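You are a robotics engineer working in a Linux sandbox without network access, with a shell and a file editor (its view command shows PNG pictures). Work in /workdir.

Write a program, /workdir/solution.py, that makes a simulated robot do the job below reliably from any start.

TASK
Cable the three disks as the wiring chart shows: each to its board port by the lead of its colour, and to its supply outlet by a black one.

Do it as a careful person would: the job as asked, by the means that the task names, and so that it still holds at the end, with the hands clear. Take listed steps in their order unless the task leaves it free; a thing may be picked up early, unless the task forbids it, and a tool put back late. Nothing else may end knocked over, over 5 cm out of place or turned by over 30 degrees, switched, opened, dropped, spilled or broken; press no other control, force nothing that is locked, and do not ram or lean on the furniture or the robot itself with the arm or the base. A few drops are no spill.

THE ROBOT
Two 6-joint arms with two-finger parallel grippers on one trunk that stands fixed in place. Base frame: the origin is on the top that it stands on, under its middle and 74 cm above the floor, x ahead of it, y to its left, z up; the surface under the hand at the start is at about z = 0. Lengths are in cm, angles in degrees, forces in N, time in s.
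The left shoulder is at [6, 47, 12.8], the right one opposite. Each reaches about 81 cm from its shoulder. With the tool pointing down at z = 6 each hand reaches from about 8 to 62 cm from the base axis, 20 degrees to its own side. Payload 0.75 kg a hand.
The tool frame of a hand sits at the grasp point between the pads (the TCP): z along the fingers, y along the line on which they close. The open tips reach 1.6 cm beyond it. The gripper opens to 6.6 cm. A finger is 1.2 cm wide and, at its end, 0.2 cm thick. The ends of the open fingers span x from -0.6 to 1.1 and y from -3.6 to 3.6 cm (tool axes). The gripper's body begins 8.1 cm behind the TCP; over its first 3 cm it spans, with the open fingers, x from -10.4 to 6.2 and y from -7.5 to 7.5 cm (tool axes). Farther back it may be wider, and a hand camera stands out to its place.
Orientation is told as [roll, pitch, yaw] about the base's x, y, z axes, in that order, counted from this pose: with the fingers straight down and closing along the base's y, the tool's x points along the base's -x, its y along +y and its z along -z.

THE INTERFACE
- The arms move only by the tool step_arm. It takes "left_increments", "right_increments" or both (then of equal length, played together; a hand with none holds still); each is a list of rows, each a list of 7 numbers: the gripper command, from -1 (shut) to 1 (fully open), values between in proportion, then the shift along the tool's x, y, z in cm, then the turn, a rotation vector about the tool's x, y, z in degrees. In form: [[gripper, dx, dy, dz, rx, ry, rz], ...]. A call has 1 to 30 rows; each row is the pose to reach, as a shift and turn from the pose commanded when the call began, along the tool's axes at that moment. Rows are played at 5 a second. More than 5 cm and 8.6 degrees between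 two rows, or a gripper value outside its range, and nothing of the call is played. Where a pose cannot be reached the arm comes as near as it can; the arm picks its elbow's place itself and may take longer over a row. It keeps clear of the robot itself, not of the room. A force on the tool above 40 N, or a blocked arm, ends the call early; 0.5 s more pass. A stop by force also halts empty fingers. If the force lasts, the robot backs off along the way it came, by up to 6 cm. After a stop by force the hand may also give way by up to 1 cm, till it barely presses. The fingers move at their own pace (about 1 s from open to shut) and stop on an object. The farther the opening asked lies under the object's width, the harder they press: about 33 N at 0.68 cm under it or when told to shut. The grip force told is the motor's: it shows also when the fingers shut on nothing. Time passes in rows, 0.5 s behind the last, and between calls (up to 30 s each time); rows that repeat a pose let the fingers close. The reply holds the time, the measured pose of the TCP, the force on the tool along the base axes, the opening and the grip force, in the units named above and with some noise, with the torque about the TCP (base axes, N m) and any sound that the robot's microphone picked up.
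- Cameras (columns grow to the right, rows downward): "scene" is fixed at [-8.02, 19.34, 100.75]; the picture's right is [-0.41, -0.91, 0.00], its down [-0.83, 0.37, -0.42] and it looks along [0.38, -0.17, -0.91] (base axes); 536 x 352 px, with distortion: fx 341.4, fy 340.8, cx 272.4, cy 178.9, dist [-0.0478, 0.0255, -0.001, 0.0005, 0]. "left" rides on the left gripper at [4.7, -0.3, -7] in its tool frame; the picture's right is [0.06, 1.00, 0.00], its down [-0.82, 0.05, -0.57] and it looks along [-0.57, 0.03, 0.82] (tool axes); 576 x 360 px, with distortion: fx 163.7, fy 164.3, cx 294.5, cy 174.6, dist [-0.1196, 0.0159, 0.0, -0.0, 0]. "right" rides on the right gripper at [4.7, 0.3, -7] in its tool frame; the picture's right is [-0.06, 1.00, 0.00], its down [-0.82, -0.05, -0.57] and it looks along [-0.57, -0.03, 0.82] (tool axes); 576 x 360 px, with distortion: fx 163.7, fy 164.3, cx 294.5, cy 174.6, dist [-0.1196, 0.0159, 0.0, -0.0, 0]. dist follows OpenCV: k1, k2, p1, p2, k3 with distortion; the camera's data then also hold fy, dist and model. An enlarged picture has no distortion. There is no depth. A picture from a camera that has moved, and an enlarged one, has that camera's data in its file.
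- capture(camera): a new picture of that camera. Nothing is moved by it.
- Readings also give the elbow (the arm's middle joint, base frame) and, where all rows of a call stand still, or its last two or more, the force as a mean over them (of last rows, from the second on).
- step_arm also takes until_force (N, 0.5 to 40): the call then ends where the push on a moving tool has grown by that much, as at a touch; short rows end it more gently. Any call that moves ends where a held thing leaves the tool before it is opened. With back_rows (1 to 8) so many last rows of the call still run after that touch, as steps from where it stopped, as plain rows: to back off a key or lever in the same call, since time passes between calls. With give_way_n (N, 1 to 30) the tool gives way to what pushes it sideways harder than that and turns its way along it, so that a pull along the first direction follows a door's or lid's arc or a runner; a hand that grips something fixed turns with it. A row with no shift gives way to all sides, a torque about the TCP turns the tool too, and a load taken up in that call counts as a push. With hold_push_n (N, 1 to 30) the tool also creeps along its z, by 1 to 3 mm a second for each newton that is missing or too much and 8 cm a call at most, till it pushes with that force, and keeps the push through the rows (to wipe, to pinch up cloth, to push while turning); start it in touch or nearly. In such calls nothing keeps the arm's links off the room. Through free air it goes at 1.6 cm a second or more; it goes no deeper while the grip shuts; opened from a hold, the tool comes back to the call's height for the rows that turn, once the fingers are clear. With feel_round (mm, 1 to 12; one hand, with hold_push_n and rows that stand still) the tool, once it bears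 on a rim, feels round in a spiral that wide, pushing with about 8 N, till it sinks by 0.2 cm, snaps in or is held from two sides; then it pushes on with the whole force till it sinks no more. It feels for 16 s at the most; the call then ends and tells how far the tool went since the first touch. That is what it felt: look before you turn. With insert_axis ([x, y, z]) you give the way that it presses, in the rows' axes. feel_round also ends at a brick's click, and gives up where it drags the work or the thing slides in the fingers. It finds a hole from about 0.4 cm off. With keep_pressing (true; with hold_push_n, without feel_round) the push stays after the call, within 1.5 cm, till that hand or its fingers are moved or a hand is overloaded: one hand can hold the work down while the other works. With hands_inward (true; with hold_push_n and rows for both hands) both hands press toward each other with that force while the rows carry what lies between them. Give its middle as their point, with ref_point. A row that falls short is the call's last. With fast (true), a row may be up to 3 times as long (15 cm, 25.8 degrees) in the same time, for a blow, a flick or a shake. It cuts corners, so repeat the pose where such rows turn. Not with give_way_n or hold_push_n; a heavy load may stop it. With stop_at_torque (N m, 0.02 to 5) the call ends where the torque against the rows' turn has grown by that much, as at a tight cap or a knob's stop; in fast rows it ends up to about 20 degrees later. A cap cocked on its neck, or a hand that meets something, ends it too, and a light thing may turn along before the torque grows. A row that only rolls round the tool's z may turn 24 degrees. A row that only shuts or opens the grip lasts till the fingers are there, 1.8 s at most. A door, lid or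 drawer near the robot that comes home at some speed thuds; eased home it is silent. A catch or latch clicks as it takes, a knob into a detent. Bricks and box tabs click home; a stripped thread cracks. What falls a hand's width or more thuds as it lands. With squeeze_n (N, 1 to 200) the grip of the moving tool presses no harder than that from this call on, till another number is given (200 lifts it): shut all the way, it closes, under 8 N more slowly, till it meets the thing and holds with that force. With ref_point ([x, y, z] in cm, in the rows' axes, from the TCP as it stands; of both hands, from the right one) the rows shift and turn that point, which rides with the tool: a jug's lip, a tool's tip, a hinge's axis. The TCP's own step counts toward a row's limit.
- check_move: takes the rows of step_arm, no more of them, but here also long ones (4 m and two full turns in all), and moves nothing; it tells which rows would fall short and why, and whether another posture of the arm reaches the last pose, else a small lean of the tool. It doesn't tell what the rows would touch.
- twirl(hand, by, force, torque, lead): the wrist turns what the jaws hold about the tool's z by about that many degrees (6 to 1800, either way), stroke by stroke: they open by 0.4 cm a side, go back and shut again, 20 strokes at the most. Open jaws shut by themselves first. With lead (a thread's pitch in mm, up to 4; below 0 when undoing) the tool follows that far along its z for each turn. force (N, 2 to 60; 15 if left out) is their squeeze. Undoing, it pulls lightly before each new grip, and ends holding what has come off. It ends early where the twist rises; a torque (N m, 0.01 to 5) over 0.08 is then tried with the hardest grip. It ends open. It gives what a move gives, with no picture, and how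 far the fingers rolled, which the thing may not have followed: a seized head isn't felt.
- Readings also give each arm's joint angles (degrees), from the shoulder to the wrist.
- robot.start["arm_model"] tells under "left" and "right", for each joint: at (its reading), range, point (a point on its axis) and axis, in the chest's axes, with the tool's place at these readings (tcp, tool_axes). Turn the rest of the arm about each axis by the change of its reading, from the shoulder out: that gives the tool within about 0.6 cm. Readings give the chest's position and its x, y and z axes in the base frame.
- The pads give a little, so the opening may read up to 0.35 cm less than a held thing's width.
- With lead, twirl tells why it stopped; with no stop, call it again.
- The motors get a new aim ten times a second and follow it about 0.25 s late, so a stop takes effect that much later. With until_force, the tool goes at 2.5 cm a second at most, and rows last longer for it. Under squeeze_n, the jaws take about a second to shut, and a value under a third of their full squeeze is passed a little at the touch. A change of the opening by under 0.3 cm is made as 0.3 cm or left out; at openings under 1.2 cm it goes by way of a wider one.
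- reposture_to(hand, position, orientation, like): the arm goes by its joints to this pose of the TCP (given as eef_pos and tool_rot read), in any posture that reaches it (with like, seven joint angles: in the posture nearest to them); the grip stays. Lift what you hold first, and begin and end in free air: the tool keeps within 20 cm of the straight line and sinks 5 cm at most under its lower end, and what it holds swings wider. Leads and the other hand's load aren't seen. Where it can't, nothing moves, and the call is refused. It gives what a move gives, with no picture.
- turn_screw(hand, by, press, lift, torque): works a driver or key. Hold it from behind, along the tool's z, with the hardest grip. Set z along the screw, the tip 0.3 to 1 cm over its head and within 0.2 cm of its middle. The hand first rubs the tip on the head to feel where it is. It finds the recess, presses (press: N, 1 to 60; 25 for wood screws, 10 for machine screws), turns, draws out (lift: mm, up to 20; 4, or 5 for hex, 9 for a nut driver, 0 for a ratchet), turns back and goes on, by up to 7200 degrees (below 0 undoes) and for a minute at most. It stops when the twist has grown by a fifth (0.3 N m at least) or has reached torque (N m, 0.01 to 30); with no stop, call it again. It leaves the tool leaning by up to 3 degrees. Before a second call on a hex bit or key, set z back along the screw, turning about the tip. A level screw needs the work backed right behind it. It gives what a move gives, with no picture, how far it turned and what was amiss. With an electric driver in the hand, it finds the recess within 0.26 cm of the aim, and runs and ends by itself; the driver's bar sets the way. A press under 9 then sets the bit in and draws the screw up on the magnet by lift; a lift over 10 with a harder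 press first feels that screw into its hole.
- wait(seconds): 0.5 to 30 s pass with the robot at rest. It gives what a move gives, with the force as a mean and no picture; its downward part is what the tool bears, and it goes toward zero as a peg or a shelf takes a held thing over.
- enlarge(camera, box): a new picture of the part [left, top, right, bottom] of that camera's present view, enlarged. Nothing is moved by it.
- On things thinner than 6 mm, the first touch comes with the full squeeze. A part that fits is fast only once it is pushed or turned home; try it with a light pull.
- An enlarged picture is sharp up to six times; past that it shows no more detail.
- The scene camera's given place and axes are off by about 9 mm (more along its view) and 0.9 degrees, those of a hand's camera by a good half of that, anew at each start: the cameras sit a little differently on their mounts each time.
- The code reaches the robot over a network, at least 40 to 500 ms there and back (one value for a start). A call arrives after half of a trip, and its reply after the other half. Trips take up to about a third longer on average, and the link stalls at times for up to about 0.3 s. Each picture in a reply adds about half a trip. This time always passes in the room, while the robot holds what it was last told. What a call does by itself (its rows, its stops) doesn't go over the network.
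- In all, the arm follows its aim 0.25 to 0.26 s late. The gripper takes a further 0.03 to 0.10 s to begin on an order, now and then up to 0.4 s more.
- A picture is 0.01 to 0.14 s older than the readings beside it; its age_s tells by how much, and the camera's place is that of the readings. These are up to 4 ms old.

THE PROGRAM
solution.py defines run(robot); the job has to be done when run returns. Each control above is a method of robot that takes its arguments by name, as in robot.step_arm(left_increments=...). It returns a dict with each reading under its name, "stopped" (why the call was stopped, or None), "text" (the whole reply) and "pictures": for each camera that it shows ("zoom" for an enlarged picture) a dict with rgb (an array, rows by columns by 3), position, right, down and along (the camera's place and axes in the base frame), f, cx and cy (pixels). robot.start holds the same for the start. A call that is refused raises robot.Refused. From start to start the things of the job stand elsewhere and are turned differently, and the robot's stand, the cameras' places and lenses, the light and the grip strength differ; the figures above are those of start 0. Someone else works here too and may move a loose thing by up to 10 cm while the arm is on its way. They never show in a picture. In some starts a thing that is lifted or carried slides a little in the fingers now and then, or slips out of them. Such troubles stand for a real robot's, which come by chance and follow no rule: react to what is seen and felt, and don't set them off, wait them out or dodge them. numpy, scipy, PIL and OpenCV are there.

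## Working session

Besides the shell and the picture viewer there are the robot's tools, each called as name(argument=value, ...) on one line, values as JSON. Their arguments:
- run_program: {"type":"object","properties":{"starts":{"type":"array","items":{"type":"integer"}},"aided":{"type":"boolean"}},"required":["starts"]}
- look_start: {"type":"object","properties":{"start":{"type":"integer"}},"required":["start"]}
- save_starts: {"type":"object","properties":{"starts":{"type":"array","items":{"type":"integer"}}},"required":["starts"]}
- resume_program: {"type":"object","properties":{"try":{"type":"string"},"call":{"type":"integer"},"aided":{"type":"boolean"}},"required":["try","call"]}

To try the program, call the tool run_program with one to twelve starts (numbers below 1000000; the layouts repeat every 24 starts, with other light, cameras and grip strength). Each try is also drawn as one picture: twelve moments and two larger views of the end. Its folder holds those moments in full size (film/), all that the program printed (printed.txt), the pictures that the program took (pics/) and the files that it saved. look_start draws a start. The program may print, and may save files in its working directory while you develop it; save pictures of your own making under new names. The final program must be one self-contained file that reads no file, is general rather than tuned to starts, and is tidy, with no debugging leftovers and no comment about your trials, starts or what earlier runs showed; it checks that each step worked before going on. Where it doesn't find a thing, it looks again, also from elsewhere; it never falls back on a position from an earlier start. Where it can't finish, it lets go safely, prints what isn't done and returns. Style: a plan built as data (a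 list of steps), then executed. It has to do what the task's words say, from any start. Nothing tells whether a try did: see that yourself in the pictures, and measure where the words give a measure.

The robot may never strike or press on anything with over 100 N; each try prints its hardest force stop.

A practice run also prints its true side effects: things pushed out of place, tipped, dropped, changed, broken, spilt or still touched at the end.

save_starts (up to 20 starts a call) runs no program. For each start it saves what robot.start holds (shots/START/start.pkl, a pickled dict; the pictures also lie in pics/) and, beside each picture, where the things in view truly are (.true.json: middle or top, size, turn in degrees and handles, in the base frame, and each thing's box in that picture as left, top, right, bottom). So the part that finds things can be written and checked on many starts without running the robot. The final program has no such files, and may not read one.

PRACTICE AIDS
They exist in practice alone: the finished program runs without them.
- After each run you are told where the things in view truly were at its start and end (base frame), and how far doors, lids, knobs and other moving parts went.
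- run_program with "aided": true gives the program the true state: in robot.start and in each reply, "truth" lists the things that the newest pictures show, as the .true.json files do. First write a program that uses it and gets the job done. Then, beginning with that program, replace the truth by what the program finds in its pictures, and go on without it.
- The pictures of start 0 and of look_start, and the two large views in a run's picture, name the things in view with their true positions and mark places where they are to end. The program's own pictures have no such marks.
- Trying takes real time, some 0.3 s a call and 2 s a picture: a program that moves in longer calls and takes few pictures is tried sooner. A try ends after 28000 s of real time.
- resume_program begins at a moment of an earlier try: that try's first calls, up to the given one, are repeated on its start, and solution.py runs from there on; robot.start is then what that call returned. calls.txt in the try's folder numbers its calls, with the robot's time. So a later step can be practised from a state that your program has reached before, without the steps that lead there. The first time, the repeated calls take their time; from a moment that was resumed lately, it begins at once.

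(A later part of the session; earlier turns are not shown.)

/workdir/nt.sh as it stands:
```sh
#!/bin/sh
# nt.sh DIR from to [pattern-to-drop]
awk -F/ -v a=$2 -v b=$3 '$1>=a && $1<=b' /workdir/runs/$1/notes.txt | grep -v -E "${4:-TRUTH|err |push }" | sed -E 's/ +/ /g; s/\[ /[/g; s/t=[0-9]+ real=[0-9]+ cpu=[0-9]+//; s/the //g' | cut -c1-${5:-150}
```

run_program(starts=[4,6,7,8,11,13,15,18,19,20,22,23], aided=true)

```text
start 4: the program ran to its end; ended at 1300 s after 622 calls; force stops 0; side effects: none; picture: runs/034_start4/film.png
truly, at the start (base frame, cm): red data lead middle [21.3, 17.5, 0.2]; red data plug middle [18.1, 8.6, 0.4], turned 85.0 degrees; red data plug middle [22.8, 8.1, 0.4], turned 85.0 degrees; black power lead middle [18.0, -24.4, 0.3]; black power plug middle [13.1, -16.3, 0.4], turned -73.0 degrees; black power plug middle [17.7, -14.9, 0.6], turned -73.0 degrees; yellow data lead middle [31.2, 34.0, 0.2]; yellow data plug middle [28.3, 24.9, 0.4], turned 93.0 degrees; yellow data plug middle [32.9, 26.1, 0.4], turned 73.0 degrees; black power lead middle [30.5, -33.7, 0.3]; black power plug middle [30.4, -24.2, 0.4], turned -104.0 degrees; black power plug middle [35.1, -25.3, 0.6], turned -104.0 degrees; blue data lead middle [48.8, 31.4, 0.2]; blue data plug middle [45.1, 22.6, 0.4], turned 82.0 degrees; blue data plug middle [49.9, 22.0, 0.4], turned 82.0 degrees; black power lead middle [45.8, -30.7, 0.3]
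truly, at the end (base frame, cm): red data lead middle [41.2, 16.9, 13.9]; red data plug middle [36.8, 13.4, 3.4], turned -1.0 degrees; red data plug middle [45.7, 12.9, 12.8], turned 179.0 degrees; black power lead middle [39.2, 3.2, 18.6]; black power plug middle [45.7, 9.7, 12.8], turned 179.0 degrees; black power plug middle [34.6, -3.7, 8.8], turned 0.0 degrees; yellow data lead middle [38.6, 4.3, 10.6]; yellow data plug middle [45.6, 2.4, 12.8], turned -180.0 degrees; yellow data plug middle [36.8, 8.9, 3.4], turned -1.0 degrees; black power lead middle [38.4, -1.6, 16.7]; black power plug middle [45.6, -0.8, 12.8], turned 179.0 degrees; black power plug middle [34.5, -8.3, 8.8], turned 0.0 degrees; blue data lead middle [43.3, 0.2, 12.8]; blue data plug middle [36.8, 4.4, 3.4], turned -1.0 degrees; blue data plug middle [45.5, -8.1, 12.8], turned 180.0 degrees; black power lead middle [38.6, -10.6, 17.8]
1300 END t=1300 real=1857 cpu=53 {'snap': 12, 'pop': 0}

start 6: the program ran to its end; ended at 2107 s after 848 calls; force stops 0; side effects: none; picture: runs/034_start6/film.png
truly, at the start (base frame, cm): red data lead middle [13.2, 22.2, 0.2]; red data plug middle [9.3, 13.6, 0.4], turned 80.0 degrees; red data plug middle [14.0, 12.7, 0.4], turned 80.0 degrees; black power lead middle [19.8, -31.9, 0.3]; black power plug middle [13.9, -24.5, 0.4], turned -66.0 degrees; black power plug middle [18.2, -22.5, 0.6], turned -66.0 degrees; yellow data lead middle [33.2, 30.8, 0.2]; yellow data plug middle [29.6, 22.0, 0.4], turned 82.0 degrees; yellow data plug middle [34.3, 21.3, 0.4], turned 82.0 degrees; black power lead middle [34.3, -35.9, 0.3]; black power plug middle [31.1, -26.9, 0.4], turned -85.0 degrees; black power plug middle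 [35.9, -26.5, 0.6], turned -85.0 degrees; blue data lead middle [41.2, 33.0, 0.2]; blue data plug middle [42.7, 23.6, 0.4], turned 114.0 degrees; blue data plug middle [47.1, 25.5, 0.4], turned 113.0 degrees; black power lead middle [53.0, -29.7, 0.3]
truly, at the end (base frame, cm): red data lead middle [49.3, 18.7, 7.2]; red data plug middle [45.6, 9.8, 0.9], turned 177.0 degrees; red data plug middle [45.5, 26.0, 1.5], turned 170.0 degrees; black power lead middle [29.8, -11.2, 18.0]; black power plug middle [36.7, -11.4, 12.8], turned 179.0 degrees; black power plug middle [25.7, -12.8, 8.8], turned 0.0 degrees; yellow data lead middle [34.2, 7.8, 12.4]; yellow data plug middle [28.3, 8.9, 3.4], turned -1.0 degrees; yellow data plug middle [36.9, 2.3, 12.8], turned 179.0 degrees; black power lead middle [30.6, -3.9, 19.1]; black power plug middle [36.9, -0.9, 12.8], turned 179.0 degrees; black power plug middle [25.8, -8.3, 8.8], turned -1.0 degrees; blue data lead middle [33.6, 1.2, 13.0]; blue data plug middle [28.2, 4.4, 3.4], turned -3.0 degrees; blue data plug middle [36.7, -8.2, 12.9], turned 179.0 degrees; black power lead middle [30.7, 3.3, 18.4]
1199 red lead from data disk 1 to board port 1: stopped in row 30 (right hand): held thing left tool; commanded pose is now measured one
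1201 check_hold: right hand has no good hold of plug
1201 check_grip: right hand has no good hold of plug
1239 heard: thud, thud scan
1258 red lead from data disk 1 to board port 1: there is no way to fit it
1356 red lead from data disk 1 to board port 1: plug isn't where it was
1442 red lead from data disk 1 to board port 1: there is no way to fit it
1511 red lead from data disk 1 to board port 1: plug isn't where it was
1583 red lead from data disk 1 to board port 1: plug isn't where it was
1688 red lead from data disk 1 to board port 1: plug isn't where it was
1774 red lead from data disk 1 to board port 1: there is no way to fit it
1839 red lead from data disk 1 to board port 1: plug isn't where it was
1989 red lead from data disk 1 to board port 1: plug isn't where it was
2056 red lead from data disk 1 to board port 1: plug isn't where it was
2107 ENOUGH
2107 END t=2107 real=2403 cpu=99 {'snap': 10, 'thud': 2, 'pop': 0}

start 7: the program ran to its end; ended at 1696 s after 710 calls; force stops 0; side effects: none; picture: runs/034_start7/film.png
truly, at the start (base frame, cm): red data lead middle [14.5, 21.3, 0.2]; red data plug middle [15.0, 11.8, 0.4], turned 107.0 degrees; red data plug middle [19.6, 13.2, 0.4], turned 107.0 degrees; black power lead middle [24.6, -40.7, 0.3]; black power plug middle [19.8, -32.4, 0.4], turned -74.0 degrees; black power plug middle [24.4, -31.1, 0.6], turned -74.0 degrees; yellow data lead middle [34.2, 21.5, 0.2]; yellow data plug middle [28.2, 14.1, 0.4], turned 65.0 degrees; yellow data plug middle [32.6, 12.1, 0.4], turned 65.0 degrees; black power lead middle [36.2, -44.6, 0.3]; black power plug middle [31.4, -36.4, 0.4], turned -75.0 degrees; black power plug middle [36.1, -35.1, 0.6], turned -75.0 degrees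; blue data lead middle [42.2, 23.4, 0.2]; blue data plug middle [40.1, 14.0, 0.4], turned 98.0 degrees; blue data plug middle [44.8, 14.7, 0.4], turned 84.0 degrees; black power lead middle [45.1, -42.7, 0.3]
truly, at the end (base frame, cm): red data lead middle [36.2, 3.8, 15.3]; red data plug middle [41.9, 1.1, 12.8], turned -5.0 degrees; red data plug middle [33.0, 2.2, 3.4], turned 175.0 degrees; black power lead middle [34.3, -19.6, 15.2]; black power plug middle [39.8, -23.0, 12.8], turned 175.0 degrees; black power plug middle [28.8, -23.7, 8.8], turned -4.0 degrees; yellow data lead middle [38.7, -3.9, 12.4]; yellow data plug middle [32.7, -2.2, 3.4], turned -5.0 degrees; yellow data plug middle [40.9, -9.4, 12.9], turned 177.0 degrees; black power lead middle [33.9, -6.8, 17.2]; black power plug middle [41.5, -2.1, 12.8], turned 175.0 degrees; black power plug middle [29.5, -14.7, 8.8], turned -4.0 degrees; blue data lead middle [38.3, -10.7, 13.6]; blue data plug middle [32.3, -6.7, 3.4], turned -5.0 degrees; blue data plug middle [40.1, -19.8, 12.8], turned 176.0 degrees; black power lead middle [33.7, -15.7, 17.6]
252 yellow lead from data disk 2 to board port 2: plug has slid in fingers
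263 yellow lead from data disk 2 to board port 2: plug has slid in fingers
704 black lead from power disk 3 to supply outlet 3: left hand has no good hold of plug
752 black lead from power disk 3 to supply outlet 3: left hand has no good hold of plug
1696 END t=1696 real=2294 cpu=75 {'snap': 12, 'pop': 0}

start 8: the program ran to its end; ended at 1640 s after 661 calls; force stops 1, the hardest at 40 N; side effects: none; picture: runs/034_start8/film.png
truly, at the start (base frame, cm): red data lead middle [15.0, 24.7, 0.2]; red data plug middle [16.6, 15.3, 0.4], turned 114.0 degrees; red data plug middle [21.0, 17.3, 0.4], turned 114.0 degrees; black power lead middle [21.8, -39.5, 0.3]; black power plug middle [18.9, -30.4, 0.4], turned -87.0 degrees; black power plug middle [23.7, -30.2, 0.6], turned -87.0 degrees; yellow data lead middle [32.3, 27.1, 0.2]; yellow data plug middle [31.2, 17.6, 0.4], turned 98.0 degrees; yellow data plug middle [35.9, 18.3, 0.4], turned 98.0 degrees; black power lead middle [35.3, -36.0, 0.3]; black power plug middle [31.4, -27.5, 0.4], turned 104.0 degrees; black power plug middle [36.0, -26.4, 0.6], turned 71.0 degrees; blue data lead middle [57.7, 19.0, 0.2]; blue data plug middle [51.0, 12.2, 0.4], turned 60.0 degrees; blue data plug middle [55.2, 9.9, 0.4], turned 60.0 degrees; black power lead middle [43.1, -42.8, 0.3]
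truly, at the end (base frame, cm): red data lead middle [29.1, 9.1, 14.3]; red data plug middle [35.7, 6.5, 12.8], turned 0.0 degrees; red data plug middle [26.7, 6.7, 3.5], turned -178.0 degrees; black power lead middle [28.8, -8.0, 15.3]; black power plug middle [35.9, -7.2, 12.8], turned -179.0 degrees; black power plug middle [25.2, -15.0, 8.8], turned 2.0 degrees; yellow data lead middle [31.5, -1.5, 14.2]; yellow data plug middle [35.9, -4.0, 12.8], turned -178.0 degrees; yellow data plug middle [26.9, 2.3, 3.4], turned 1.0 degrees; black power lead middle [30.6, -19.9, 17.3]; black power plug middle [36.2, -17.7, 12.8], turned -178.0 degrees; black power plug middle [25.2, -19.5, 8.8], turned 2.0 degrees; blue data lead middle [30.5, -9.6, 12.6]; blue data plug middle [26.9, -2.3, 3.4], turned 0.0 degrees; blue data plug middle [36.1, -14.5, 12.8], turned -178.0 degrees; black power lead middle [30.6, -4.1, 18.6]
1216 black lead from power disk 1 to supply outlet 1: there is no free way for arm
1317 press: stopped in row 3 (left hand): force on tool passed its limit at 40 N (readings are from after stop); commanded pose is now measured one
1639 END t=1639 real=2295 cpu=98 {'snap': 12, 'pop': 0}

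start 11: the program ran to its end; ended at 1689 s after 721 calls; force stops 2, the hardest at 51 N; side effects: none; picture: runs/034_start11/film.png
truly, at the start (base frame, cm): red data lead middle [20.1, 29.8, 0.2]; red data plug middle [20.4, 20.3, 0.4], turned 107.0 degrees; red data plug middle [25.0, 21.7, 0.4], turned 106.0 degrees; black power lead middle [23.6, -34.5, 0.3]; black power plug middle [20.1, -25.7, 0.4], turned -83.0 degrees; black power plug middle [24.9, -25.1, 0.6], turned -83.0 degrees; yellow data lead middle [34.7, 33.0, 0.4]; yellow data plug middle [30.7, 23.8, 0.4], turned -34.0 degrees; yellow data plug middle [35.6, 24.0, 0.4], turned 67.0 degrees; black power lead middle [33.1, -33.6, 0.3]; black power plug middle [30.4, -24.5, 0.4], turned -88.0 degrees; black power plug middle [35.2, -24.4, 0.6], turned -88.0 degrees; blue data lead middle [40.4, 33.1, 0.4]; blue data plug middle [39.7, 24.3, 0.4], turned 103.0 degrees; blue data plug middle [44.2, 23.8, 0.4], turned -85.0 degrees; black power lead middle [48.2, -30.0, 0.3]
truly, at the end (base frame, cm): red data lead middle [31.4, 12.0, 16.2]; red data plug middle [37.5, 11.7, 12.8], turned -2.0 degrees; red data plug middle [28.6, 12.3, 3.4], turned 178.0 degrees; black power lead middle [30.9, -5.4, 19.4]; black power plug middle [37.2, -2.0, 12.8], turned 179.0 degrees; black power plug middle [26.1, -9.4, 8.8], turned 0.0 degrees; yellow data lead middle [31.4, 4.7, 15.6]; yellow data plug middle [37.3, 1.2, 12.8], turned -179.0 degrees; yellow data plug middle [28.5, 7.8, 3.4], turned -1.0 degrees; black power lead middle [30.2, -13.1, 18.5]; black power plug middle [37.0, -12.5, 12.8], turned 180.0 degrees; black power plug middle [26.1, -13.9, 8.9], turned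 0.0 degrees; blue data lead middle [31.0, -3.8, 14.3]; blue data plug middle [28.4, 3.3, 3.4], turned 178.0 degrees; blue data plug middle [37.1, -9.3, 12.8], turned 0.0 degrees; black power lead middle [32.5, 0.8, 18.4]
572 black lead from power disk 3 to supply outlet 3: left hand has no good hold of plug
621 black lead from power disk 3 to supply outlet 3: left hand has no good hold of plug
836 press: stopped in row 3 (right hand): force on tool passed its limit at 40 N (readings are from after stop); commanded pose is now measured one
885 black lead from power disk 2 to supply outlet 2: stopped in row 1 (right hand): force on tool passed its limit at 51 N (readings are from after stop);
1689 END t=1689 real=2338 cpu=77 {'snap': 12, 'pop': 0}

start 13: the program ran to its end; ended at 1976 s after 949 calls; force stops 0; side effects: none; picture: runs/034_start13/film.png
truly, at the start (base frame, cm): red data lead middle [16.0, 26.3, 0.2]; red data plug middle [19.2, 17.4, 0.4], turned 125.0 degrees; red data plug middle [23.2, 20.1, 0.4], turned 125.0 degrees; black power lead middle [25.8, -38.6, 0.3]; black power plug middle [18.9, -32.0, 0.4], turned -57.0 degrees; black power plug middle [23.0, -29.4, 0.6], turned -61.0 degrees; yellow data lead middle [32.3, 28.7, 0.2]; yellow data plug middle [30.7, 19.2, 0.4], turned 102.0 degrees; yellow data plug middle [35.3, 20.6, 0.4], turned 83.0 degrees; black power lead middle [33.8, -40.0, 0.3]; black power plug middle [31.1, -30.8, 0.4], turned -90.0 degrees; black power plug middle [35.9, -30.8, 0.6], turned -89.0 degrees; blue data lead middle [46.2, 25.0, 0.2]; blue data plug middle [41.4, 16.8, 0.4], turned 74.0 degrees; blue data plug middle [46.0, 15.5, 0.4], turned 74.0 degrees; black power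 lead middle [46.6, -39.1, 0.3]
truly, at the end (base frame, cm): red data lead middle [37.4, 6.9, 14.5]; red data plug middle [42.9, 4.9, 12.8], turned -10.0 degrees; red data plug middle [34.3, 6.7, 3.5], turned 171.0 degrees; black power lead middle [33.6, -15.1, 14.3]; black power plug middle [38.9, -19.0, 12.8], turned 171.0 degrees; black power plug middle [27.9, -18.8, 8.8], turned -10.0 degrees; yellow data lead middle [41.2, -0.2, 11.5]; yellow data plug middle [41.2, -5.5, 12.8], turned 171.0 degrees; yellow data plug middle [37.1, 1.3, 2.7], turned -109.0 degrees; black power lead middle [34.4, -8.7, 13.9]; black power plug middle [40.7, -8.7, 12.8], turned 170.0 degrees; black power plug middle [28.6, -14.3, 8.8], turned -8.0 degrees; blue data lead middle [37.6, -7.8, 12.4]; blue data plug middle [32.7, -2.2, 3.4], turned -11.0 degrees; blue data plug middle [39.5, -15.9, 12.8], turned 172.0 degrees; black power lead middle [34.8, -3.4, 18.1]
248 yellow lead from data disk 2 to board port 2: plug has slid in fingers
286 yellow lead from data disk 2 to board port 2: right hand has no good hold of plug
322 yellow lead from data disk 2 to board port 2: right hand has no good hold of plug
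354 yellow lead from data disk 2 to board port 2: right hand has no good hold of plug
396 yellow lead from data disk 2 to board port 2: right hand has no good hold of plug
436 yellow lead from data disk 2 to board port 2: right hand has no good hold of plug
480 yellow lead from data disk 2 to board port 2: right hand has no good hold of plug
522 yellow lead from data disk 2 to board port 2: right hand has no good hold of plug
564 yellow lead from data disk 2 to board port 2: right hand has no good hold of plug
580 heard: thud hand_over
1147 black lead from power disk 2 to supply outlet 2: right hand has no good hold of plug
1620 yellow lead from data disk 2 to board port 2: tray has been moved
1644 yellow lead from data disk 2 to board port 2: data disk 2 can't be seen
1668 yellow lead from data disk 2 to board port 2: data disk 2 can't be seen
1691 yellow lead from data disk 2 to board port 2: data disk 2 can't be seen
1715 yellow lead from data disk 2 to board port 2: data disk 2 can't be seen
1739 yellow lead from data disk 2 to board port 2: data disk 2 can't be seen
1758 yellow lead from data disk 2 to board port 2: data disk 2 can't be seen
1776 yellow lead from data disk 2 to board port 2: data disk 2 can't be seen
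1794 yellow lead from data disk 2 to board port 2: data disk 2 can't be seen
1812 yellow lead from data disk 2 to board port 2: data disk 2 can't be seen
1833 yellow lead from data disk 2 to board port 2: data disk 2 can't be seen
1851 yellow lead from data disk 2 to board port 2: data disk 2 can't be seen
1870 yellow lead from data disk 2 to board port 2: data disk 2 can't be seen
1888 yellow lead from data disk 2 to board port 2: data disk 2 can't be seen
1905 yellow lead from data disk 2 to board port 2: data disk 2 can't be seen
1924 yellow lead from data disk 2 to board port 2: data disk 2 can't be seen
1942 yellow lead from data disk 2 to board port 2: data disk 2 can't be seen
1960 yellow lead from data disk 2 to board port 2: data disk 2 can't be seen
1976 Not done: yellow lead from data disk 2 to board port 2.
1976 END t=1976 real=2960 cpu=101 {'snap': 11, 'thud': 1, 'pop': 0}

start 15: the program ran to its end; ended at 1531 s after 673 calls; force stops 0; side effects: none; picture: runs/034_start15/film.png
truly, at the start (base frame, cm): red data lead middle [22.1, 33.5, 0.2]; red data plug middle [18.8, 25.5, 0.4], turned 89.0 degrees; red data plug middle [23.3, 24.0, 0.4], turned 97.0 degrees; black power lead middle [20.5, -32.7, 0.3]; black power plug middle [19.1, -23.3, 0.4], turned -96.0 degrees; black power plug middle [23.8, -23.8, 0.6], turned -96.0 degrees; yellow data lead middle [29.5, 33.0, 0.2]; yellow data plug middle [30.7, 23.5, 0.4], turned 112.0 degrees; yellow data plug middle [35.2, 25.3, 0.4], turned 112.0 degrees; black power lead middle [31.7, -32.4, 0.3]; black power plug middle [30.0, -23.0, 0.4], turned -94.0 degrees; black power plug middle [34.8, -23.3, 0.6], turned -94.0 degrees; blue data lead middle [41.9, 32.3,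 0.2]; blue data plug middle [44.1, 23.0, 0.4], turned 118.0 degrees; blue data plug middle [48.4, 25.3, 0.4], turned 118.0 degrees; black power lead middle [50.8, -27.2, 0.3]
truly, at the end (base frame, cm): red data lead middle [29.1, 12.6, 14.9]; red data plug middle [26.7, 11.5, 3.5], turned -9.0 degrees; red data plug middle [35.4, 9.8, 12.8], turned 171.0 degrees; black power lead middle [26.6, -6.2, 19.3]; black power plug middle [33.4, -3.8, 12.8], turned 172.0 degrees; black power plug middle [21.5, -9.7, 8.8], turned -8.0 degrees; yellow data lead middle [32.0, 5.9, 13.0]; yellow data plug middle [33.9, -0.6, 12.8], turned 172.0 degrees; yellow data plug middle [26.0, 7.0, 3.4], turned -9.0 degrees; black power lead middle [25.0, -12.6, 17.5]; black power plug middle [31.9, -14.2, 12.8], turned 172.0 degrees; black power plug middle [20.8, -14.1, 8.8], turned -8.0 degrees; blue data lead middle [28.9, -2.4, 14.8]; blue data plug middle [32.4, -11.0, 12.8], turned 172.0 degrees; blue data plug middle [25.4, 2.6, 3.4], turned -10.0 degrees; black power lead middle [27.9, 0.9, 18.6]
380 blue lead from data disk 3 to board port 3: left arm hasn't followed
1246 red lead from data disk 1 to board port 1: right arm can't reach plug
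1294 red lead from data disk 1 to board port 1: right arm hasn't followed
1303 get_in_step: reposture_to was refused: it found no way there; nothing moved
1531 END t=1531 real=2172 cpu=67 {'snap': 12, 'pop': 0}

start 18: the program ran to its end; ended at 1569 s after 671 calls; force stops 1, the hardest at 40 N; side effects: none; picture: runs/034_start18/film.png
truly, at the start (base frame, cm): red data lead middle [13.2, 21.4, 0.2]; red data plug middle [9.0, 12.8, 0.4], turned 79.0 degrees; red data plug middle [13.7, 11.9, 0.4], turned 79.0 degrees; black power lead middle [6.5, -28.5, 0.3]; black power plug middle [8.9, -19.2, 0.4], turned -119.0 degrees; black power plug middle [13.1, -21.6, 0.6], turned -119.0 degrees; yellow data lead middle [31.7, 28.3, 0.2]; yellow data plug middle [29.8, 18.7, 0.4], turned 95.0 degrees; yellow data plug middle [34.4, 20.2, 0.4], turned 84.0 degrees; black power lead middle [27.4, -37.4, 0.3]; black power plug middle [29.5, -28.1, 0.4], turned -117.0 degrees; black power plug middle [33.7, -30.3, 0.6], turned -117.0 degrees; blue data lead middle [43.1, 26.7, 0.2]; blue data plug middle [40.0, 17.7, 0.4], turned 85.0 degrees; blue data plug middle [44.7, 17.3, 0.4], turned 85.0 degrees; black power lead middle [46.5, -37.9, 0.3]
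truly, at the end (base frame, cm): red data lead middle [38.8, 4.7, 13.2]; red data plug middle [33.6, 7.3, 3.4], turned -178.0 degrees; red data plug middle [42.5, 7.2, 12.8], turned 1.0 degrees; black power lead middle [36.0, -4.0, 14.2]; black power plug middle [42.5, 4.0, 12.8], turned -178.0 degrees; black power plug middle [32.1, -9.9, 8.8], turned -179.0 degrees; yellow data lead middle [36.1, -1.3, 10.4]; yellow data plug middle [42.8, -3.3, 12.8], turned -177.0 degrees; yellow data plug middle [33.8, 2.8, 3.5], turned 3.0 degrees; black power lead middle [36.5, -10.5, 17.9]; black power plug middle [42.9, -6.5, 12.8], turned -178.0 degrees; black power plug middle [32.2, -14.4, 8.8], turned 1.0 degrees; blue data lead middle [40.8, -4.1, 10.6]; blue data plug middle [33.9, -1.7, 3.4], turned 1.0 degrees; blue data plug middle [43.2, -13.8, 12.8], turned -177.0 degrees; black power lead middle [37.7, -14.0, 15.2]
272 yellow lead from data disk 2 to board port 2: stopped in row 18 (left hand): force on tool passed its limit at 40 N (readings are from after stop); co
276 withdraw: left arm can't reach
1129 black lead from power disk 1 to supply outlet 1: plug has slid in fingers
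1569 END t=1569 real=2261 cpu=78 {'snap': 12, 'pop': 0}

start 19: the program ran to its end; ended at 1335 s after 625 calls; force stops 0; side effects: none; picture: runs/034_start19/film.png
truly, at the start (base frame, cm): red data lead middle [12.7, 19.4, 0.2]; red data plug middle [9.1, 10.6, 0.4], turned 82.0 degrees; red data plug middle [13.8, 10.0, 0.4], turned 82.0 degrees; black power lead middle [8.6, -28.8, 0.3]; black power plug middle [8.8, -19.3, 0.4], turned -105.0 degrees; black power plug middle [13.4, -20.6, 0.6], turned -105.0 degrees; yellow data lead middle [28.9, 28.1, 0.2]; yellow data plug middle [30.5, 18.7, 0.4], turned 114.0 degrees; yellow data plug middle [34.9, 20.6, 0.4], turned 114.0 degrees; black power lead middle [31.0, -39.6, 0.3]; black power plug middle [29.5, -30.2, 0.4], turned -96.0 degrees; black power plug middle [34.3, -30.7, 0.6], turned -96.0 degrees; blue data lead middle [41.9, 28.4, 0.2]; blue data plug middle [38.8, 19.3, 0.4], turned 91.0 degrees; blue data plug middle [43.6, 19.4, 0.4], turned 80.0 degrees; black power lead middle [43.0, -41.2, 0.3]
truly, at the end (base frame, cm): red data lead middle [34.7, 8.3, 13.4]; red data plug middle [31.1, 6.7, 3.4], turned 179.0 degrees; red data plug middle [40.0, 6.1, 12.8], turned -1.0 degrees; black power lead middle [33.2, -3.1, 17.9]; black power plug middle [39.9, 2.9, 12.8], turned 178.0 degrees; black power plug middle [28.6, -10.4, 8.9], turned -2.0 degrees; yellow data lead middle [33.5, -1.1, 15.7]; yellow data plug middle [39.7, -4.4, 12.9], turned 179.0 degrees; yellow data plug middle [31.0, 2.3, 3.4], turned -2.0 degrees; black power lead middle [32.5, -17.7, 18.1]; black power plug middle [39.3, -18.1, 12.8], turned 179.0 degrees; black power plug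 middle [28.4, -19.4, 8.8], turned -1.0 degrees; blue data lead middle [36.4, -6.8, 12.5]; blue data plug middle [30.9, -2.2, 3.4], turned -2.0 degrees; blue data plug middle [39.4, -14.9, 12.8], turned 180.0 degrees; black power lead middle [32.7, -8.1, 15.8]
1335 END t=1335 real=1968 cpu=62 {'snap': 12, 'pop': 0}

start 20: the program ran to its end; ended at 1879 s after 807 calls; force stops 1, the hardest at 40 N; side effects: none; picture: runs/034_start20/film.png
truly, at the start (base frame, cm): red data lead middle [19.7, 30.5, 0.2]; red data plug middle [17.6, 21.2, 0.4], turned 92.0 degrees; red data plug middle [22.4, 21.4, 0.4], turned 92.0 degrees; black power lead middle [2.6, -26.2, 0.3]; black power plug middle [2.9, -16.7, 0.4], turned -106.0 degrees; black power plug middle [7.5, -18.0, 0.6], turned -106.0 degrees; yellow data lead middle [28.7, 30.6, 0.2]; yellow data plug middle [26.4, 21.4, 0.4], turned 90.0 degrees; yellow data plug middle [31.2, 21.4, 0.4], turned 90.0 degrees; black power lead middle [25.3, -33.8, 0.3]; black power plug middle [24.7, -24.3, 0.4], turned -101.0 degrees; black power plug middle [29.4, -25.2, 0.6], turned -101.0 degrees; blue data lead middle [40.2, 30.8, 0.2]; blue data plug middle [35.2, 22.6, 0.4], turned 73.0 degrees; blue data plug middle [39.8, 21.2, 0.4], turned 73.0 degrees; black power lead middle [34.7, -32.3, 0.3]
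truly, at the end (base frame, cm): red data lead middle [32.2, 9.3, 13.8]; red data plug middle [25.2, 10.5, 3.4], turned 178.0 degrees; red data plug middle [34.0, 9.7, 12.8], turned -3.0 degrees; black power lead middle [27.8, -0.8, 14.3]; black power plug middle [33.8, 6.5, 12.8], turned 178.0 degrees; black power plug middle [22.4, -6.7, 8.8], turned 179.0 degrees; yellow data lead middle [30.6, 1.9, 10.6]; yellow data plug middle [24.9, 5.9, 3.5], turned -2.0 degrees; yellow data plug middle [33.6, -0.8, 12.8], turned -3.0 degrees; black power lead middle [27.4, -7.6, 19.2]; black power plug middle [33.5, -4.0, 12.9], turned 178.0 degrees; black power plug middle [22.2, -11.1, 8.8], turned -2.0 degrees; blue data lead middle [31.2, -2.8, 12.5]; blue data plug middle [24.8, 1.5, 3.4], turned -3.0 degrees; blue data plug middle [33.2, -11.2, 12.8], turned 178.0 degrees; black power lead middle [26.5, -13.7, 17.3]
281 yellow lead from data disk 2 to board port 2: plug has slid in fingers
364 yellow lead from data disk 2 to board port 2: right hand has no good hold of plug
418 yellow lead from data disk 2 to board port 2: right hand has no good hold of plug
472 yellow lead from data disk 2 to board port 2: right hand has no good hold of plug
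524 yellow lead from data disk 2 to board port 2: right hand has no good hold of plug
574 yellow lead from data disk 2 to board port 2: right hand has no good hold of plug
971 press: stopped in row 3 (right hand): force on tool passed its limit at 40 N (readings are from after stop); commanded pose is now measured one
1426 black lead from power disk 1 to supply outlet 1: plug has slid in fingers
1879 END t=1879 real=2617 cpu=142 {'snap': 12, 'pop': 0}

start 22: the program ran to its end; ended at 1486 s after 682 calls; force stops 1, the hardest at 40 N; side effects: none; picture: runs/034_start22/film.png
truly, at the start (base frame, cm): red data lead middle [22.6, 27.2, 0.2]; red data plug middle [16.3, 20.1, 0.4], turned 63.0 degrees; red data plug middle [20.6, 17.9, 0.4], turned 63.0 degrees; black power lead middle [21.6, -38.0, 0.3]; black power plug middle [21.7, -28.5, 0.4], turned -105.0 degrees; black power plug middle [26.3, -29.8, 0.6], turned -105.0 degrees; yellow data lead middle [33.2, 27.3, 0.2]; yellow data plug middle [28.9, 18.4, 0.4], turned 70.0 degrees; yellow data plug middle [33.6, 18.2, 0.4], turned 78.0 degrees; black power lead middle [33.0, -38.4, 0.3]; black power plug middle [30.4, -29.3, 0.4], turned -89.0 degrees; black power plug middle [35.2, -29.2, 0.6], turned -89.0 degrees; blue data lead middle [41.0, 26.8, 0.2]; blue data plug middle [39.8, 17.4, 0.4], turned 96.0 degrees; blue data plug middle [44.4, 17.9, 0.4], turned 96.0 degrees; black power lead middle [46.3, -36.3, 0.3]
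truly, at the end (base frame, cm): red data lead middle [31.8, 6.1, 14.2]; red data plug middle [33.4, 6.7, 12.8], turned 7.0 degrees; red data plug middle [24.6, 5.9, 3.4], turned -171.0 degrees; black power lead middle [28.7, -5.0, 15.5]; black power plug middle [33.8, 3.5, 12.8], turned -173.0 degrees; black power plug middle [24.8, -11.4, 8.9], turned -173.0 degrees; yellow data lead middle [29.6, 0.3, 13.5]; yellow data plug middle [25.2, 1.4, 3.4], turned -171.0 degrees; yellow data plug middle [34.8, -3.7, 12.8], turned 8.0 degrees; black power lead middle [31.4, -20.3, 16.2]; black power plug middle [36.6, -17.3, 12.8], turned -172.0 degrees; black power plug middle [26.0, -20.3, 8.8], turned 8.0 degrees; blue data lead middle [29.0, -10.5, 13.5]; blue data plug middle [36.2, -14.1, 12.8], turned -171.0 degrees; blue data plug middle [25.8, -3.0, 3.4], turned 6.0 degrees; black power lead middle [28.6, -8.4, 14.8]
214 press: stopped in row 3 (left hand): force on tool passed its limit at 40 N (readings are from after stop); commanded pose is now measured one
1092 black lead from power disk 1 to supply outlet 1: plug has slid in fingers
1486 END t=1486 real=2151 cpu=80 {'snap': 12, 'pop': 0}

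start 23: the program ran to its end; ended at 2101 s after 994 calls; force stops 20, the hardest at 46 N; side effects: rig red lead a is still touched; rig red lead b is still touched; rig black1 lead is still touched; picture: runs/034_start23/film.png
truly, at the start (base frame, cm): red data lead middle [18.9, 31.6, 0.2]; red data plug middle [14.0, 23.5, 0.4], turned 74.0 degrees; red data plug middle [18.6, 22.1, 0.4], turned 74.0 degrees; black power lead middle [18.0, -23.8, 0.3]; black power plug middle [11.4, -16.8, 0.4], turned -61.0 degrees; black power plug middle [15.7, -14.5, 0.6], turned -61.0 degrees; yellow data lead middle [32.4, 33.3, 0.2]; yellow data plug middle [28.3, 24.7, 0.4], turned 85.0 degrees; yellow data plug middle [33.0, 24.0, 0.4], turned 74.0 degrees; black power lead middle [32.4, -33.4, 0.3]; black power plug middle [30.4, -24.0, 0.4], turned -92.0 degrees; black power plug middle [35.2, -24.2, 0.6], turned -92.0 degrees; blue data lead middle [42.8, 33.4, 0.2]; blue data plug middle [38.8, 25.2, 0.4], turned 88.0 degrees; blue data plug middle [43.4, 23.9, 0.4], turned 74.0 degrees; black power lead middle [43.6, -34.4, 0.3]
truly, at the end (base frame, cm): red data lead middle [39.2, 2.2, 20.1]; red data plug middle [39.3, -7.3, 29.2], turned -126.0 degrees; red data plug middle [40.6, 10.2, 13.9], turned 0.0 degrees; black power lead middle [33.6, 1.4, 16.8]; black power plug middle [40.8, 7.0, 12.8], turned -179.0 degrees; black power plug middle [29.7, -6.6, 8.8], turned 2.0 degrees; yellow data lead middle [38.3, 5.9, 13.0]; yellow data plug middle [31.9, 6.1, 3.4], turned 1.0 degrees; yellow data plug middle [40.7, -0.3, 12.8], turned -179.0 degrees; black power lead middle [34.3, -11.3, 17.0]; black power plug middle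 [29.7, -15.5, 8.8], turned 2.0 degrees; blue data lead middle [37.5, -1.5, 11.9]; blue data plug middle [31.8, 1.6, 3.4], turned 0.0 degrees; blue data plug middle [40.7, -10.8, 12.8], turned -179.0 degrees; black power lead middle [33.6, -4.1, 16.4]; black power plug middle [40.7, -3.5, 12.8], turned 180.0 degrees
gs are from after stop); commanded pose is now measured one
1486 press: stopped in row 3 (left hand): force on tool passed its limit at 41 N (readings are from after stop); commanded pose is now measured one
1508 press: stopped in row 2 (left hand): force on tool passed its limit at 41 N (readings are from after stop); commanded pose is now measured one
1549 press: stopped in row 2 (left hand): force on tool passed its limit at 41 N (readings are from after stop); commanded pose is now measured one
1571 press: stopped in row 2 (left hand): force on tool passed its limit at 46 N (readings are from after stop); commanded pose is now measured one
1573 red lead from data disk 1 to board port 1: plug doesn't go into data disk 1
1603 press: stopped in row 3 (left hand): force on tool passed its limit at 40 N (readings are from after stop); commanded pose is now measured one
1624 press: stopped in row 3 (left hand): force on tool passed its limit at 40 N (readings are from after stop); commanded pose is now measured one
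1642 press: stopped in row 3 (left hand): force on tool passed its limit at 40 N (readings are from after stop); commanded pose is now measured one
1665 press: stopped in row 3 (left hand): force on tool passed its limit at 41 N (readings are from after stop); commanded pose is now measured one
1687 press: stopped in row 2 (left hand): force on tool passed its limit at 40 N (readings are from after stop); commanded pose is now measured one
1706 press: stopped in row 3 (left hand): force on tool passed its limit at 41 N (readings are from after stop); commanded pose is now measured one
1728 press: stopped in row 2 (left hand): force on tool passed its limit at 41 N (readings are from after stop); commanded pose is now measured one
1751 press: stopped in row 2 (left hand): force on tool passed its limit at 41 N (readings are from after stop); commanded pose is now measured one
1772 press: stopped in row 4 (left hand): force on tool passed its limit at 40 N (readings are from after stop); commanded pose is now measured one
1773 red lead from data disk 1 to board port 1: plug doesn't go into data disk 1
2080 press: stopped in row 2 (left hand): force on tool passed its limit at 40 N (readings are from after stop); commanded pose is now measured one
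2095 press: stopped in row 3 (left hand): force on tool passed its limit at 41 N (readings are from after stop); commanded pose is now measured one
2101 ENOUGH
2101 END t=2101 real=3384 cpu=80 {'snap': 10}
```

```bash
cd /workdir; ./nt.sh 034_start13 130 360; ls runs/034_start13 | head -5; ls -la runs/034_start13/log.pkl
```

```text
130/64/26 TAKE right data socket of disk 2 26 
136/65/26 meeting [15.57 0. 17. ] -90.0 [71.73 -10.15 98.59 115.02 20. 66.72]
147/70/28 hanging 0.51 [0.8 -0.49 -0.95] [-0.13 0.03 -0.99] 2.29
153/72/29 close in 0.92 [-0.2 -0.15 0.14 -1.42 1.1 3.93]
154/74/30 close in 0.91 [0.02 0. -0.01 0.08 0.53 0.23]
157/76/31 close in 0.83 [-0.02 -0.05 -0.01 0.08 0.55 0.63]
159/78/31 at grasp [-0.14 0.11 -0.04 -0.06 -0.22 0.15] [-0.5 -5.2 3.2]
161/80/32 hold 1.48 0.95 [-0. -0.01 -0.09 0.37 -0.1 0.28] [-0.45 -0. -2.12]
161/81/32 PLUG_IN right data socket of disk 2 32 
184/85/32 above [('held', array([8.89, 1.8 , 30.24])), ('held', array([9.89, 19.8 , 25.24]))]
184/86/33 tray 0.2 40.05
187/88/34 hold 1.48 0.97 [-0.11 -0.01 0.02 0.05 -2.74 0.31] [-0.44 0.01 -2.12]
187/89/35 socket 0.95 [-0.03 -0.07 -0.26 -0.05 -0.15 -0.02]
187/89/35 spot (0, 0)
202/98/35 heard: snap plug_in
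218/104/35 PLUG_IN left board port 2 35 
224/105/35 above [('seated', array([8.9 , 1.72, 17.51])), ('held', array([0. , 8.2, 20.9]))]
224/106/36 tray 0.85 0.18
227/108/37 hold 1.48 0.86 [0.25 0.02 -0.01 -0.23 11.42 0.43] [0.17 -0.01 -2.09]
227/109/38 socket 0.63 [-0.03 0.18 -0.15 -0.06 0.34 -0.01]
227/109/38 spot (0, 0)
247/121/38 pull 8 [0.27 0.34 -2.29 -1.24 0.69 -0.1 ] [1.2 0.8 -9.2]
248/123/39 hold 1.48 0.56 [-1.23 0.1 -2.55 -1.37 -77.13 -1.51] [0.76 -0.06 -1.27]
248/123/39 !! yellow lead from data socket of disk 2 to board port 2: plug has slid in fingers
251/126/40 hold 1.48 0.85 [0.06 -0.02 -0.26 0.7 -1.33 -0.9 ] [0.68 -0.04 -1.03]
256/129/40 HAND_OVER right board port 2 40 
256/130/41 hold 1.48 0.74 [-0.11 -0. -0.98 -0.06 -4.29 -0.17] [0.78 -0.04 -0.1 ]
268/133/42 hold 1.48 0.91 [0.27 -0.09 0.17 0.26 -0.23 0.76] [0.52 0.05 -0.27]
268/133/42 handing [29.64 -8.73 26.76] [0. -0.96 -0.28] [56.26 19.63 97.87 131.35 46.5 40.8 ]
276/136/43 close in 0.0 [0. 0. 0. 0. 0. 0.]
278/138/44 close in 1.0 [-0.1 -0. 0.08 0.11 0.07 0.14]
280/140/44 at grasp [-0.02 0.06 0.07 0.07 0.04 -0.22] [-7.6 -7.9 0. ]
286/141/44 against giver [-0.12 0.2 0.18 -0. 0.03 0.23] 2.04
286/141/44 !! yellow lead from data socket of disk 2 to board port 2: right hand has no good hold of plug
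288/144/45 hold 1.45 1.0 [0.01 -0. 0. 0. -0.11 -0.01] [0.5 0.05 -0.28]
300/148/45 HAND_OVER right board port 2 45 
300/149/46 hold 1.48 0.95 [-0.01 -0. -0.02 0.44 0.15 0.15] [0.51 0.05 -0.26]
303/151/47 hold 1.48 0.95 [-0. 0. -0. 0.39 0.02 0.06] [0.51 0.05 -0.26]
303/151/47 handing [30.58 -2.56 26.63] [-0. -0.96 -0.27] [49.83 12.9 108.88 127.78 53.89 42.34]
311/154/48 close in 0.0 [0. 0. 0. 0. 0. 0.]
313/156/49 close in 0.95 [-0.2 0.09 0.19 -0.29 0.1 -0.34]
316/158/49 at grasp [-0.06 -0. 0.09 0.05 -0.02 -0.01] [-8.1 -9.4 -0.3]
322/159/49 against giver [-0.18 0.14 0.2 -0.38 0.13 -0.25] 2.01
322/159/49 !! yellow lead from data socket of disk 2 to board port 2: right hand has no good hold of plug
324/162/50 hold 1.45 1.0 [0.06 0.9 -0.28 -0.16 -0.56 0.21] [0.44 -0.86 0.01]
336/166/50 HAND_OVER right board port 2 50 
336/167/51 hold 1.48 0.67 [-0.48 0.22 -0.5 -3.09 -0.95 -0.13] [0.93 -1.1 0.44]
340/169/52 hold 1.48 0.74 [-0.88 0.13 -0.14 -3.1 -2.53 -1.27] [1.86 -1.22 0.43]
340/169/52 handing [29.6 -7.82 26.37] [-0.06 -0.95 -0.31] [56.57 21.27 96.59 135.94 46.32 37.59]
348/172/53 close in 0.0 [0. 0. 0. 0. 0. 0.]
350/174/54 close in 0.15 [-0. 0.19 0.6 -0. 0.02 -0.04]
352/176/54 at grasp [-0.37 -0.01 0.07 0.29 -0.8 0.54] [-7.2 -6.5 -8.2]
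354/177/54 against giver [-0.54 -0.28 -0.1 0.25 -0.67 -0.27] 0.0
354/177/54 !! yellow lead from data socket of disk 2 to board port 2: right hand has no good hold of plug
356/180/55 hold 1.48 0.73 [-0. -0.61 -0.61 1.1 0.08 -0.57] [1.87 -0.57 1.05]
calls.txt
film
film.png
log.pkl
notes.txt
-rw-r--r-- 1 agent agent 67210972 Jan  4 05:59 runs/034_start13/log.pkl
```

```bash
cd /workdir && ./nt.sh 034_start20 240 700 "TRUTH|err |push |close in"
```

```text
249/111/38 PLUG_IN right board port 2 38 
256/112/38 above [('seated', array([8.87, 1.81, 17.42])), ('held', array([0. , 8.2 , 20.91]))]
256/113/39 tray 0.38 0.34
260/115/40 hold 1.49 1.0 [-0.02 -0.01 0.01 0.7 0.58 0.43] [-0.31 -0.01 -1.89]
260/116/41 socket 0.62 [-0.19 -0.06 -0.15 -0.1 0.25 -0.01]
260/116/41 spot (0, 0)
280/128/41 pull 8 [0.28 -0.39 -0.93 1.44 0.32 0.17] [0. -1.7 -7.1]
281/130/42 hold 1.49 0.74 [-1.82 0.03 -1.18 -0.76 -63.75 0.8 ] [0.03 -0.03 -1.67]
281/130/42 !! yellow lead from data socket of disk 2 to board port 2: plug has slid in fingers
284/133/43 hold 1.49 0.95 [0. -0.06 -0.06 -0.06 -0.09 -0.04] [0.03 0.02 -1.62]
290/136/43 HAND_OVER left board port 2 43 
290/137/44 hold 1.49 0.93 [0. -0.02 -0.01 0.01 -0.01 -0.07] [0.03 0.05 -1.61]
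305/140/45 hold 1.49 0.94 [-0.04 -0.02 0.21 -0. 0.15 -0.35] [0.07 0.07 -1.82]
305/140/45 handing [19.55 -1.31 27.08] [-0.41 0.87 -0.26] [48.6 3.4 114.79 99.63 67.9 59.6 ]
323/147/47 at grasp [0.13 0.12 0.03 -0.14 -0.03 0.47] [-2.8 11.1 -1.8]
325/148/47 against giver [0.11 -0.45 0.49 0.2 0.07 0.66] 1.27
328/151/48 hold 1.27 0.55 [1.2 -0.24 0.36 -0.07 50.59 -0.92] [0.71 0.24 -2.06]
336/153/48 HAND_OVER right board port 2 48 
336/154/49 hold 1.27 0.78 [-0.11 0.05 0.57 0.02 -0.04 -0.04] [0.81 0.19 -2.63]
342/156/50 hold 1.27 0.66 [3.29 -0.39 -0.84 -1.35 75.95 -0.37] [1.13 0.64 -2.83]
342/156/50 handing [15.19 -1.61 28.57] [-0.02 0.07 1. ] [86.31 13.07 126.48 -160.44 77.65 -13.13]
359/163/52 at grasp [0.02 0.45 -0.42 -0.87 -0.2 -0.16] [2.4 -22.4 -20. ]
364/164/52 against giver [0.44 -0.47 -1.68 1.1 2.8 -0.69] 0.19
364/164/52 !! yellow lead from data socket of disk 2 to board port 2: right hand has no good hold of plug
366/167/53 hold 1.27 0.85 [-2.62 0.3 -2.92 1.08 -76.05 0.27] [0.98 0.29 -3.62]
380/171/53 HAND_OVER right board port 2 53 
380/172/54 hold 1.27 0.47 [-1.63 0.35 -1.53 1.81 -48.46 0.52] [0.17 -0.16 -3.34]
392/175/55 hold 1.27 0.64 [0.67 -0.1 -0.05 0.84 0.19 0.47] [-0.48 -0.1 -3.29]
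392/175/55 handing [18.49 10.29 22.15] [0.4 0.9 0.19] [44.46 -7.05 123.72 -104.12 -64.94 -108.76]
412/182/57 at grasp [0.1 -0.02 -0.19 0.13 0.09 0.01] [-3.4 -10.5 -1. ]
418/183/57 against giver [-0.03 -0.04 -0.01 0.03 -0.01 -0.03] 2.86
418/183/57 !! yellow lead from data socket of disk 2 to board port 2: right hand has no good hold of plug
420/186/58 hold 1.25 0.6 [0. 0.01 0.01 -0.6 -0.1 -0.43] [-0.49 -0.09 -3.31]
440/190/58 HAND_OVER right board port 2 58 
440/191/59 hold 1.27 0.64 [0. 0. 0.01 0.13 -0.17 0.02] [-0.51 -0.1 -3.32]
446/193/60 hold 1.27 0.53 [-0.26 0.04 -0.45 -0.56 0.91 -0.23] [-0.2 -0.11 -2.87]
446/193/60 handing [22.38 10.1 26.31] [0.43 0.88 0.2 ] [39.31 -4.43 111.82 -109.19 -72.51 -100.78]
466/200/62 at grasp [-0.04 0.06 -0.01 -0.11 -0.16 0.07] [-3. -14.7 -5.5]
472/201/62 against giver [-0. -0.07 -0.05 -0.03 -0.01 -0.17] 2.33
472/201/62 !! yellow lead from data socket of disk 2 to board port 2: right hand has no good hold of plug
474/204/63 hold 1.25 0.75 [3.13 -0.2 -1.89 -2.02 75.25 -0.56] [0.1 0.17 -3.46]
492/208/63 HAND_OVER right board port 2 63 
492/209/64 hold 1.27 0.79 [-2.41 0.21 -0.99 0.51 -49.16 1.04] [-0.22 -0.09 -3.52]
498/211/65 hold 1.27 0.58 [0.48 0.08 -0.64 -0.68 1.39 0. ] [-0.63 -0.14 -2.9 ]
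498/211/65 handing [18.37 3.9 26.27] [0.35 0.72 0.6 ] [50.99 -2.42 113.2 -102.79 -60. -102.52]
518/218/67 at grasp [0.18 0.15 -0.03 -0.08 0.29 -0.04] [-3.7 -9.2 0. ]
524/219/67 against giver [0.06 -0.14 0.06 -0.2 0.18 -0.37] 1.82
524/219/67 !! yellow lead from data socket of disk 2 to board port 2: right hand has no good hold of plug
526/222/68 hold 1.25 1.0 [0.31 -0.09 -0.57 -0. -3.45 -0. ] [-1.08 -0.05 -2.27]
542/226/68 HAND_OVER right board port 2 68 
542/227/69 hold 1.27 0.52 [-3.16 -0.26 -0.24 0.13 -74.43 -0.13] [-1.39 0.2 -2.55]
556/230/70 hold 1.27 0.55 [-1.04 -0.03 -2.62 0.71 -77.48 -0.37] [0.6 -0.17 -2.35]
556/230/70 handing [19.99 -8.59 25.6 ] [-0.32 0.67 -0.67] [81.75 23.34 110.83 15.64 -73.2 -12.79]
568/236/72 at grasp [-0.01 -0.1 -0.07 0.01 -0.27 -0.02] [6.6 15.2 8.2]
574/237/72 against giver [-0.25 -0.08 0.56 -0.01 0.15 -0.37] 1.97
574/237/72 !! yellow lead from data socket of disk 2 to board port 2: right hand has no good hold of plug
576/240/73 hold 1.25 0.85 [1.48 -0.08 -0.18 -0.24 24.97 -0.2 ] [0.12 -0.08 -2.34]
587/243/73 HAND_OVER right board port 2 73 
587/244/74 hold 1.27 0.71 [-1.04 0.01 -1.05 -0.92 -36.01 -0.06] [0.17 -0.07 -1.73]
595/246/75 hold 1.27 0.84 [0.06 0.03 -0.22 0.07 4.56 0.08] [0.23 -0.1 -1.5 ]
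595/246/75 handing [20.14 10.41 26.98] [-0.42 0.87 0.25] [73.36 -25.76 120.54 -14.09 32.5 17.6 ]
606/252/77 at grasp [-0.02 -0.02 -0. 0.22 0.14 0.05] [-6.2 -13.1 -3.7]
608/253/77 against giver [-0.22 -0.14 -0.49 0.32 -0.26 -0.68] 1.49
612/256/78 hold 1.49 1.0 [0.08 0.01 -0.64 -0.23 2.5 0.12] [-0.26 -0. -1.66]
617/258/78 PLUG_IN right board port 2 78 
624/259/78 above [('seated', array([8.87, 1.81, 17.42])), ('held', array([0. , 8.2, 20.9]))]
624/260/79 tray 0.26 1.25
628/262/80 hold 1.49 0.91 [0.01 0. -0.01 0.04 -0.78 0.83] [-0.29 -0. -1.65]
628/263/81 socket 0.62 [-0.19 -0.08 -0.15 -0.09 0.24 -0.03]
628/263/81 spot (0, 0)
636/268/81 heard: snap plug_in
654/275/82 SCAN  [('blud', 0.79, 40.0, 21.0), ('blud', 0.79, 35.0, 23.0)]
654/275/82 PICK left board port 3 82 
663/281/84 at grasp [0.04 0.01 0.04 0.01 0.06 -0.22] [1.9 0.9 5.4]
664/283/85 hold 1.49 1.0 [0. 0.01 0.02 0.11 0.31 0.19] [0. -0.01 -2.16]
696/295/85 TAKE right data socket of disk 3 85 
```

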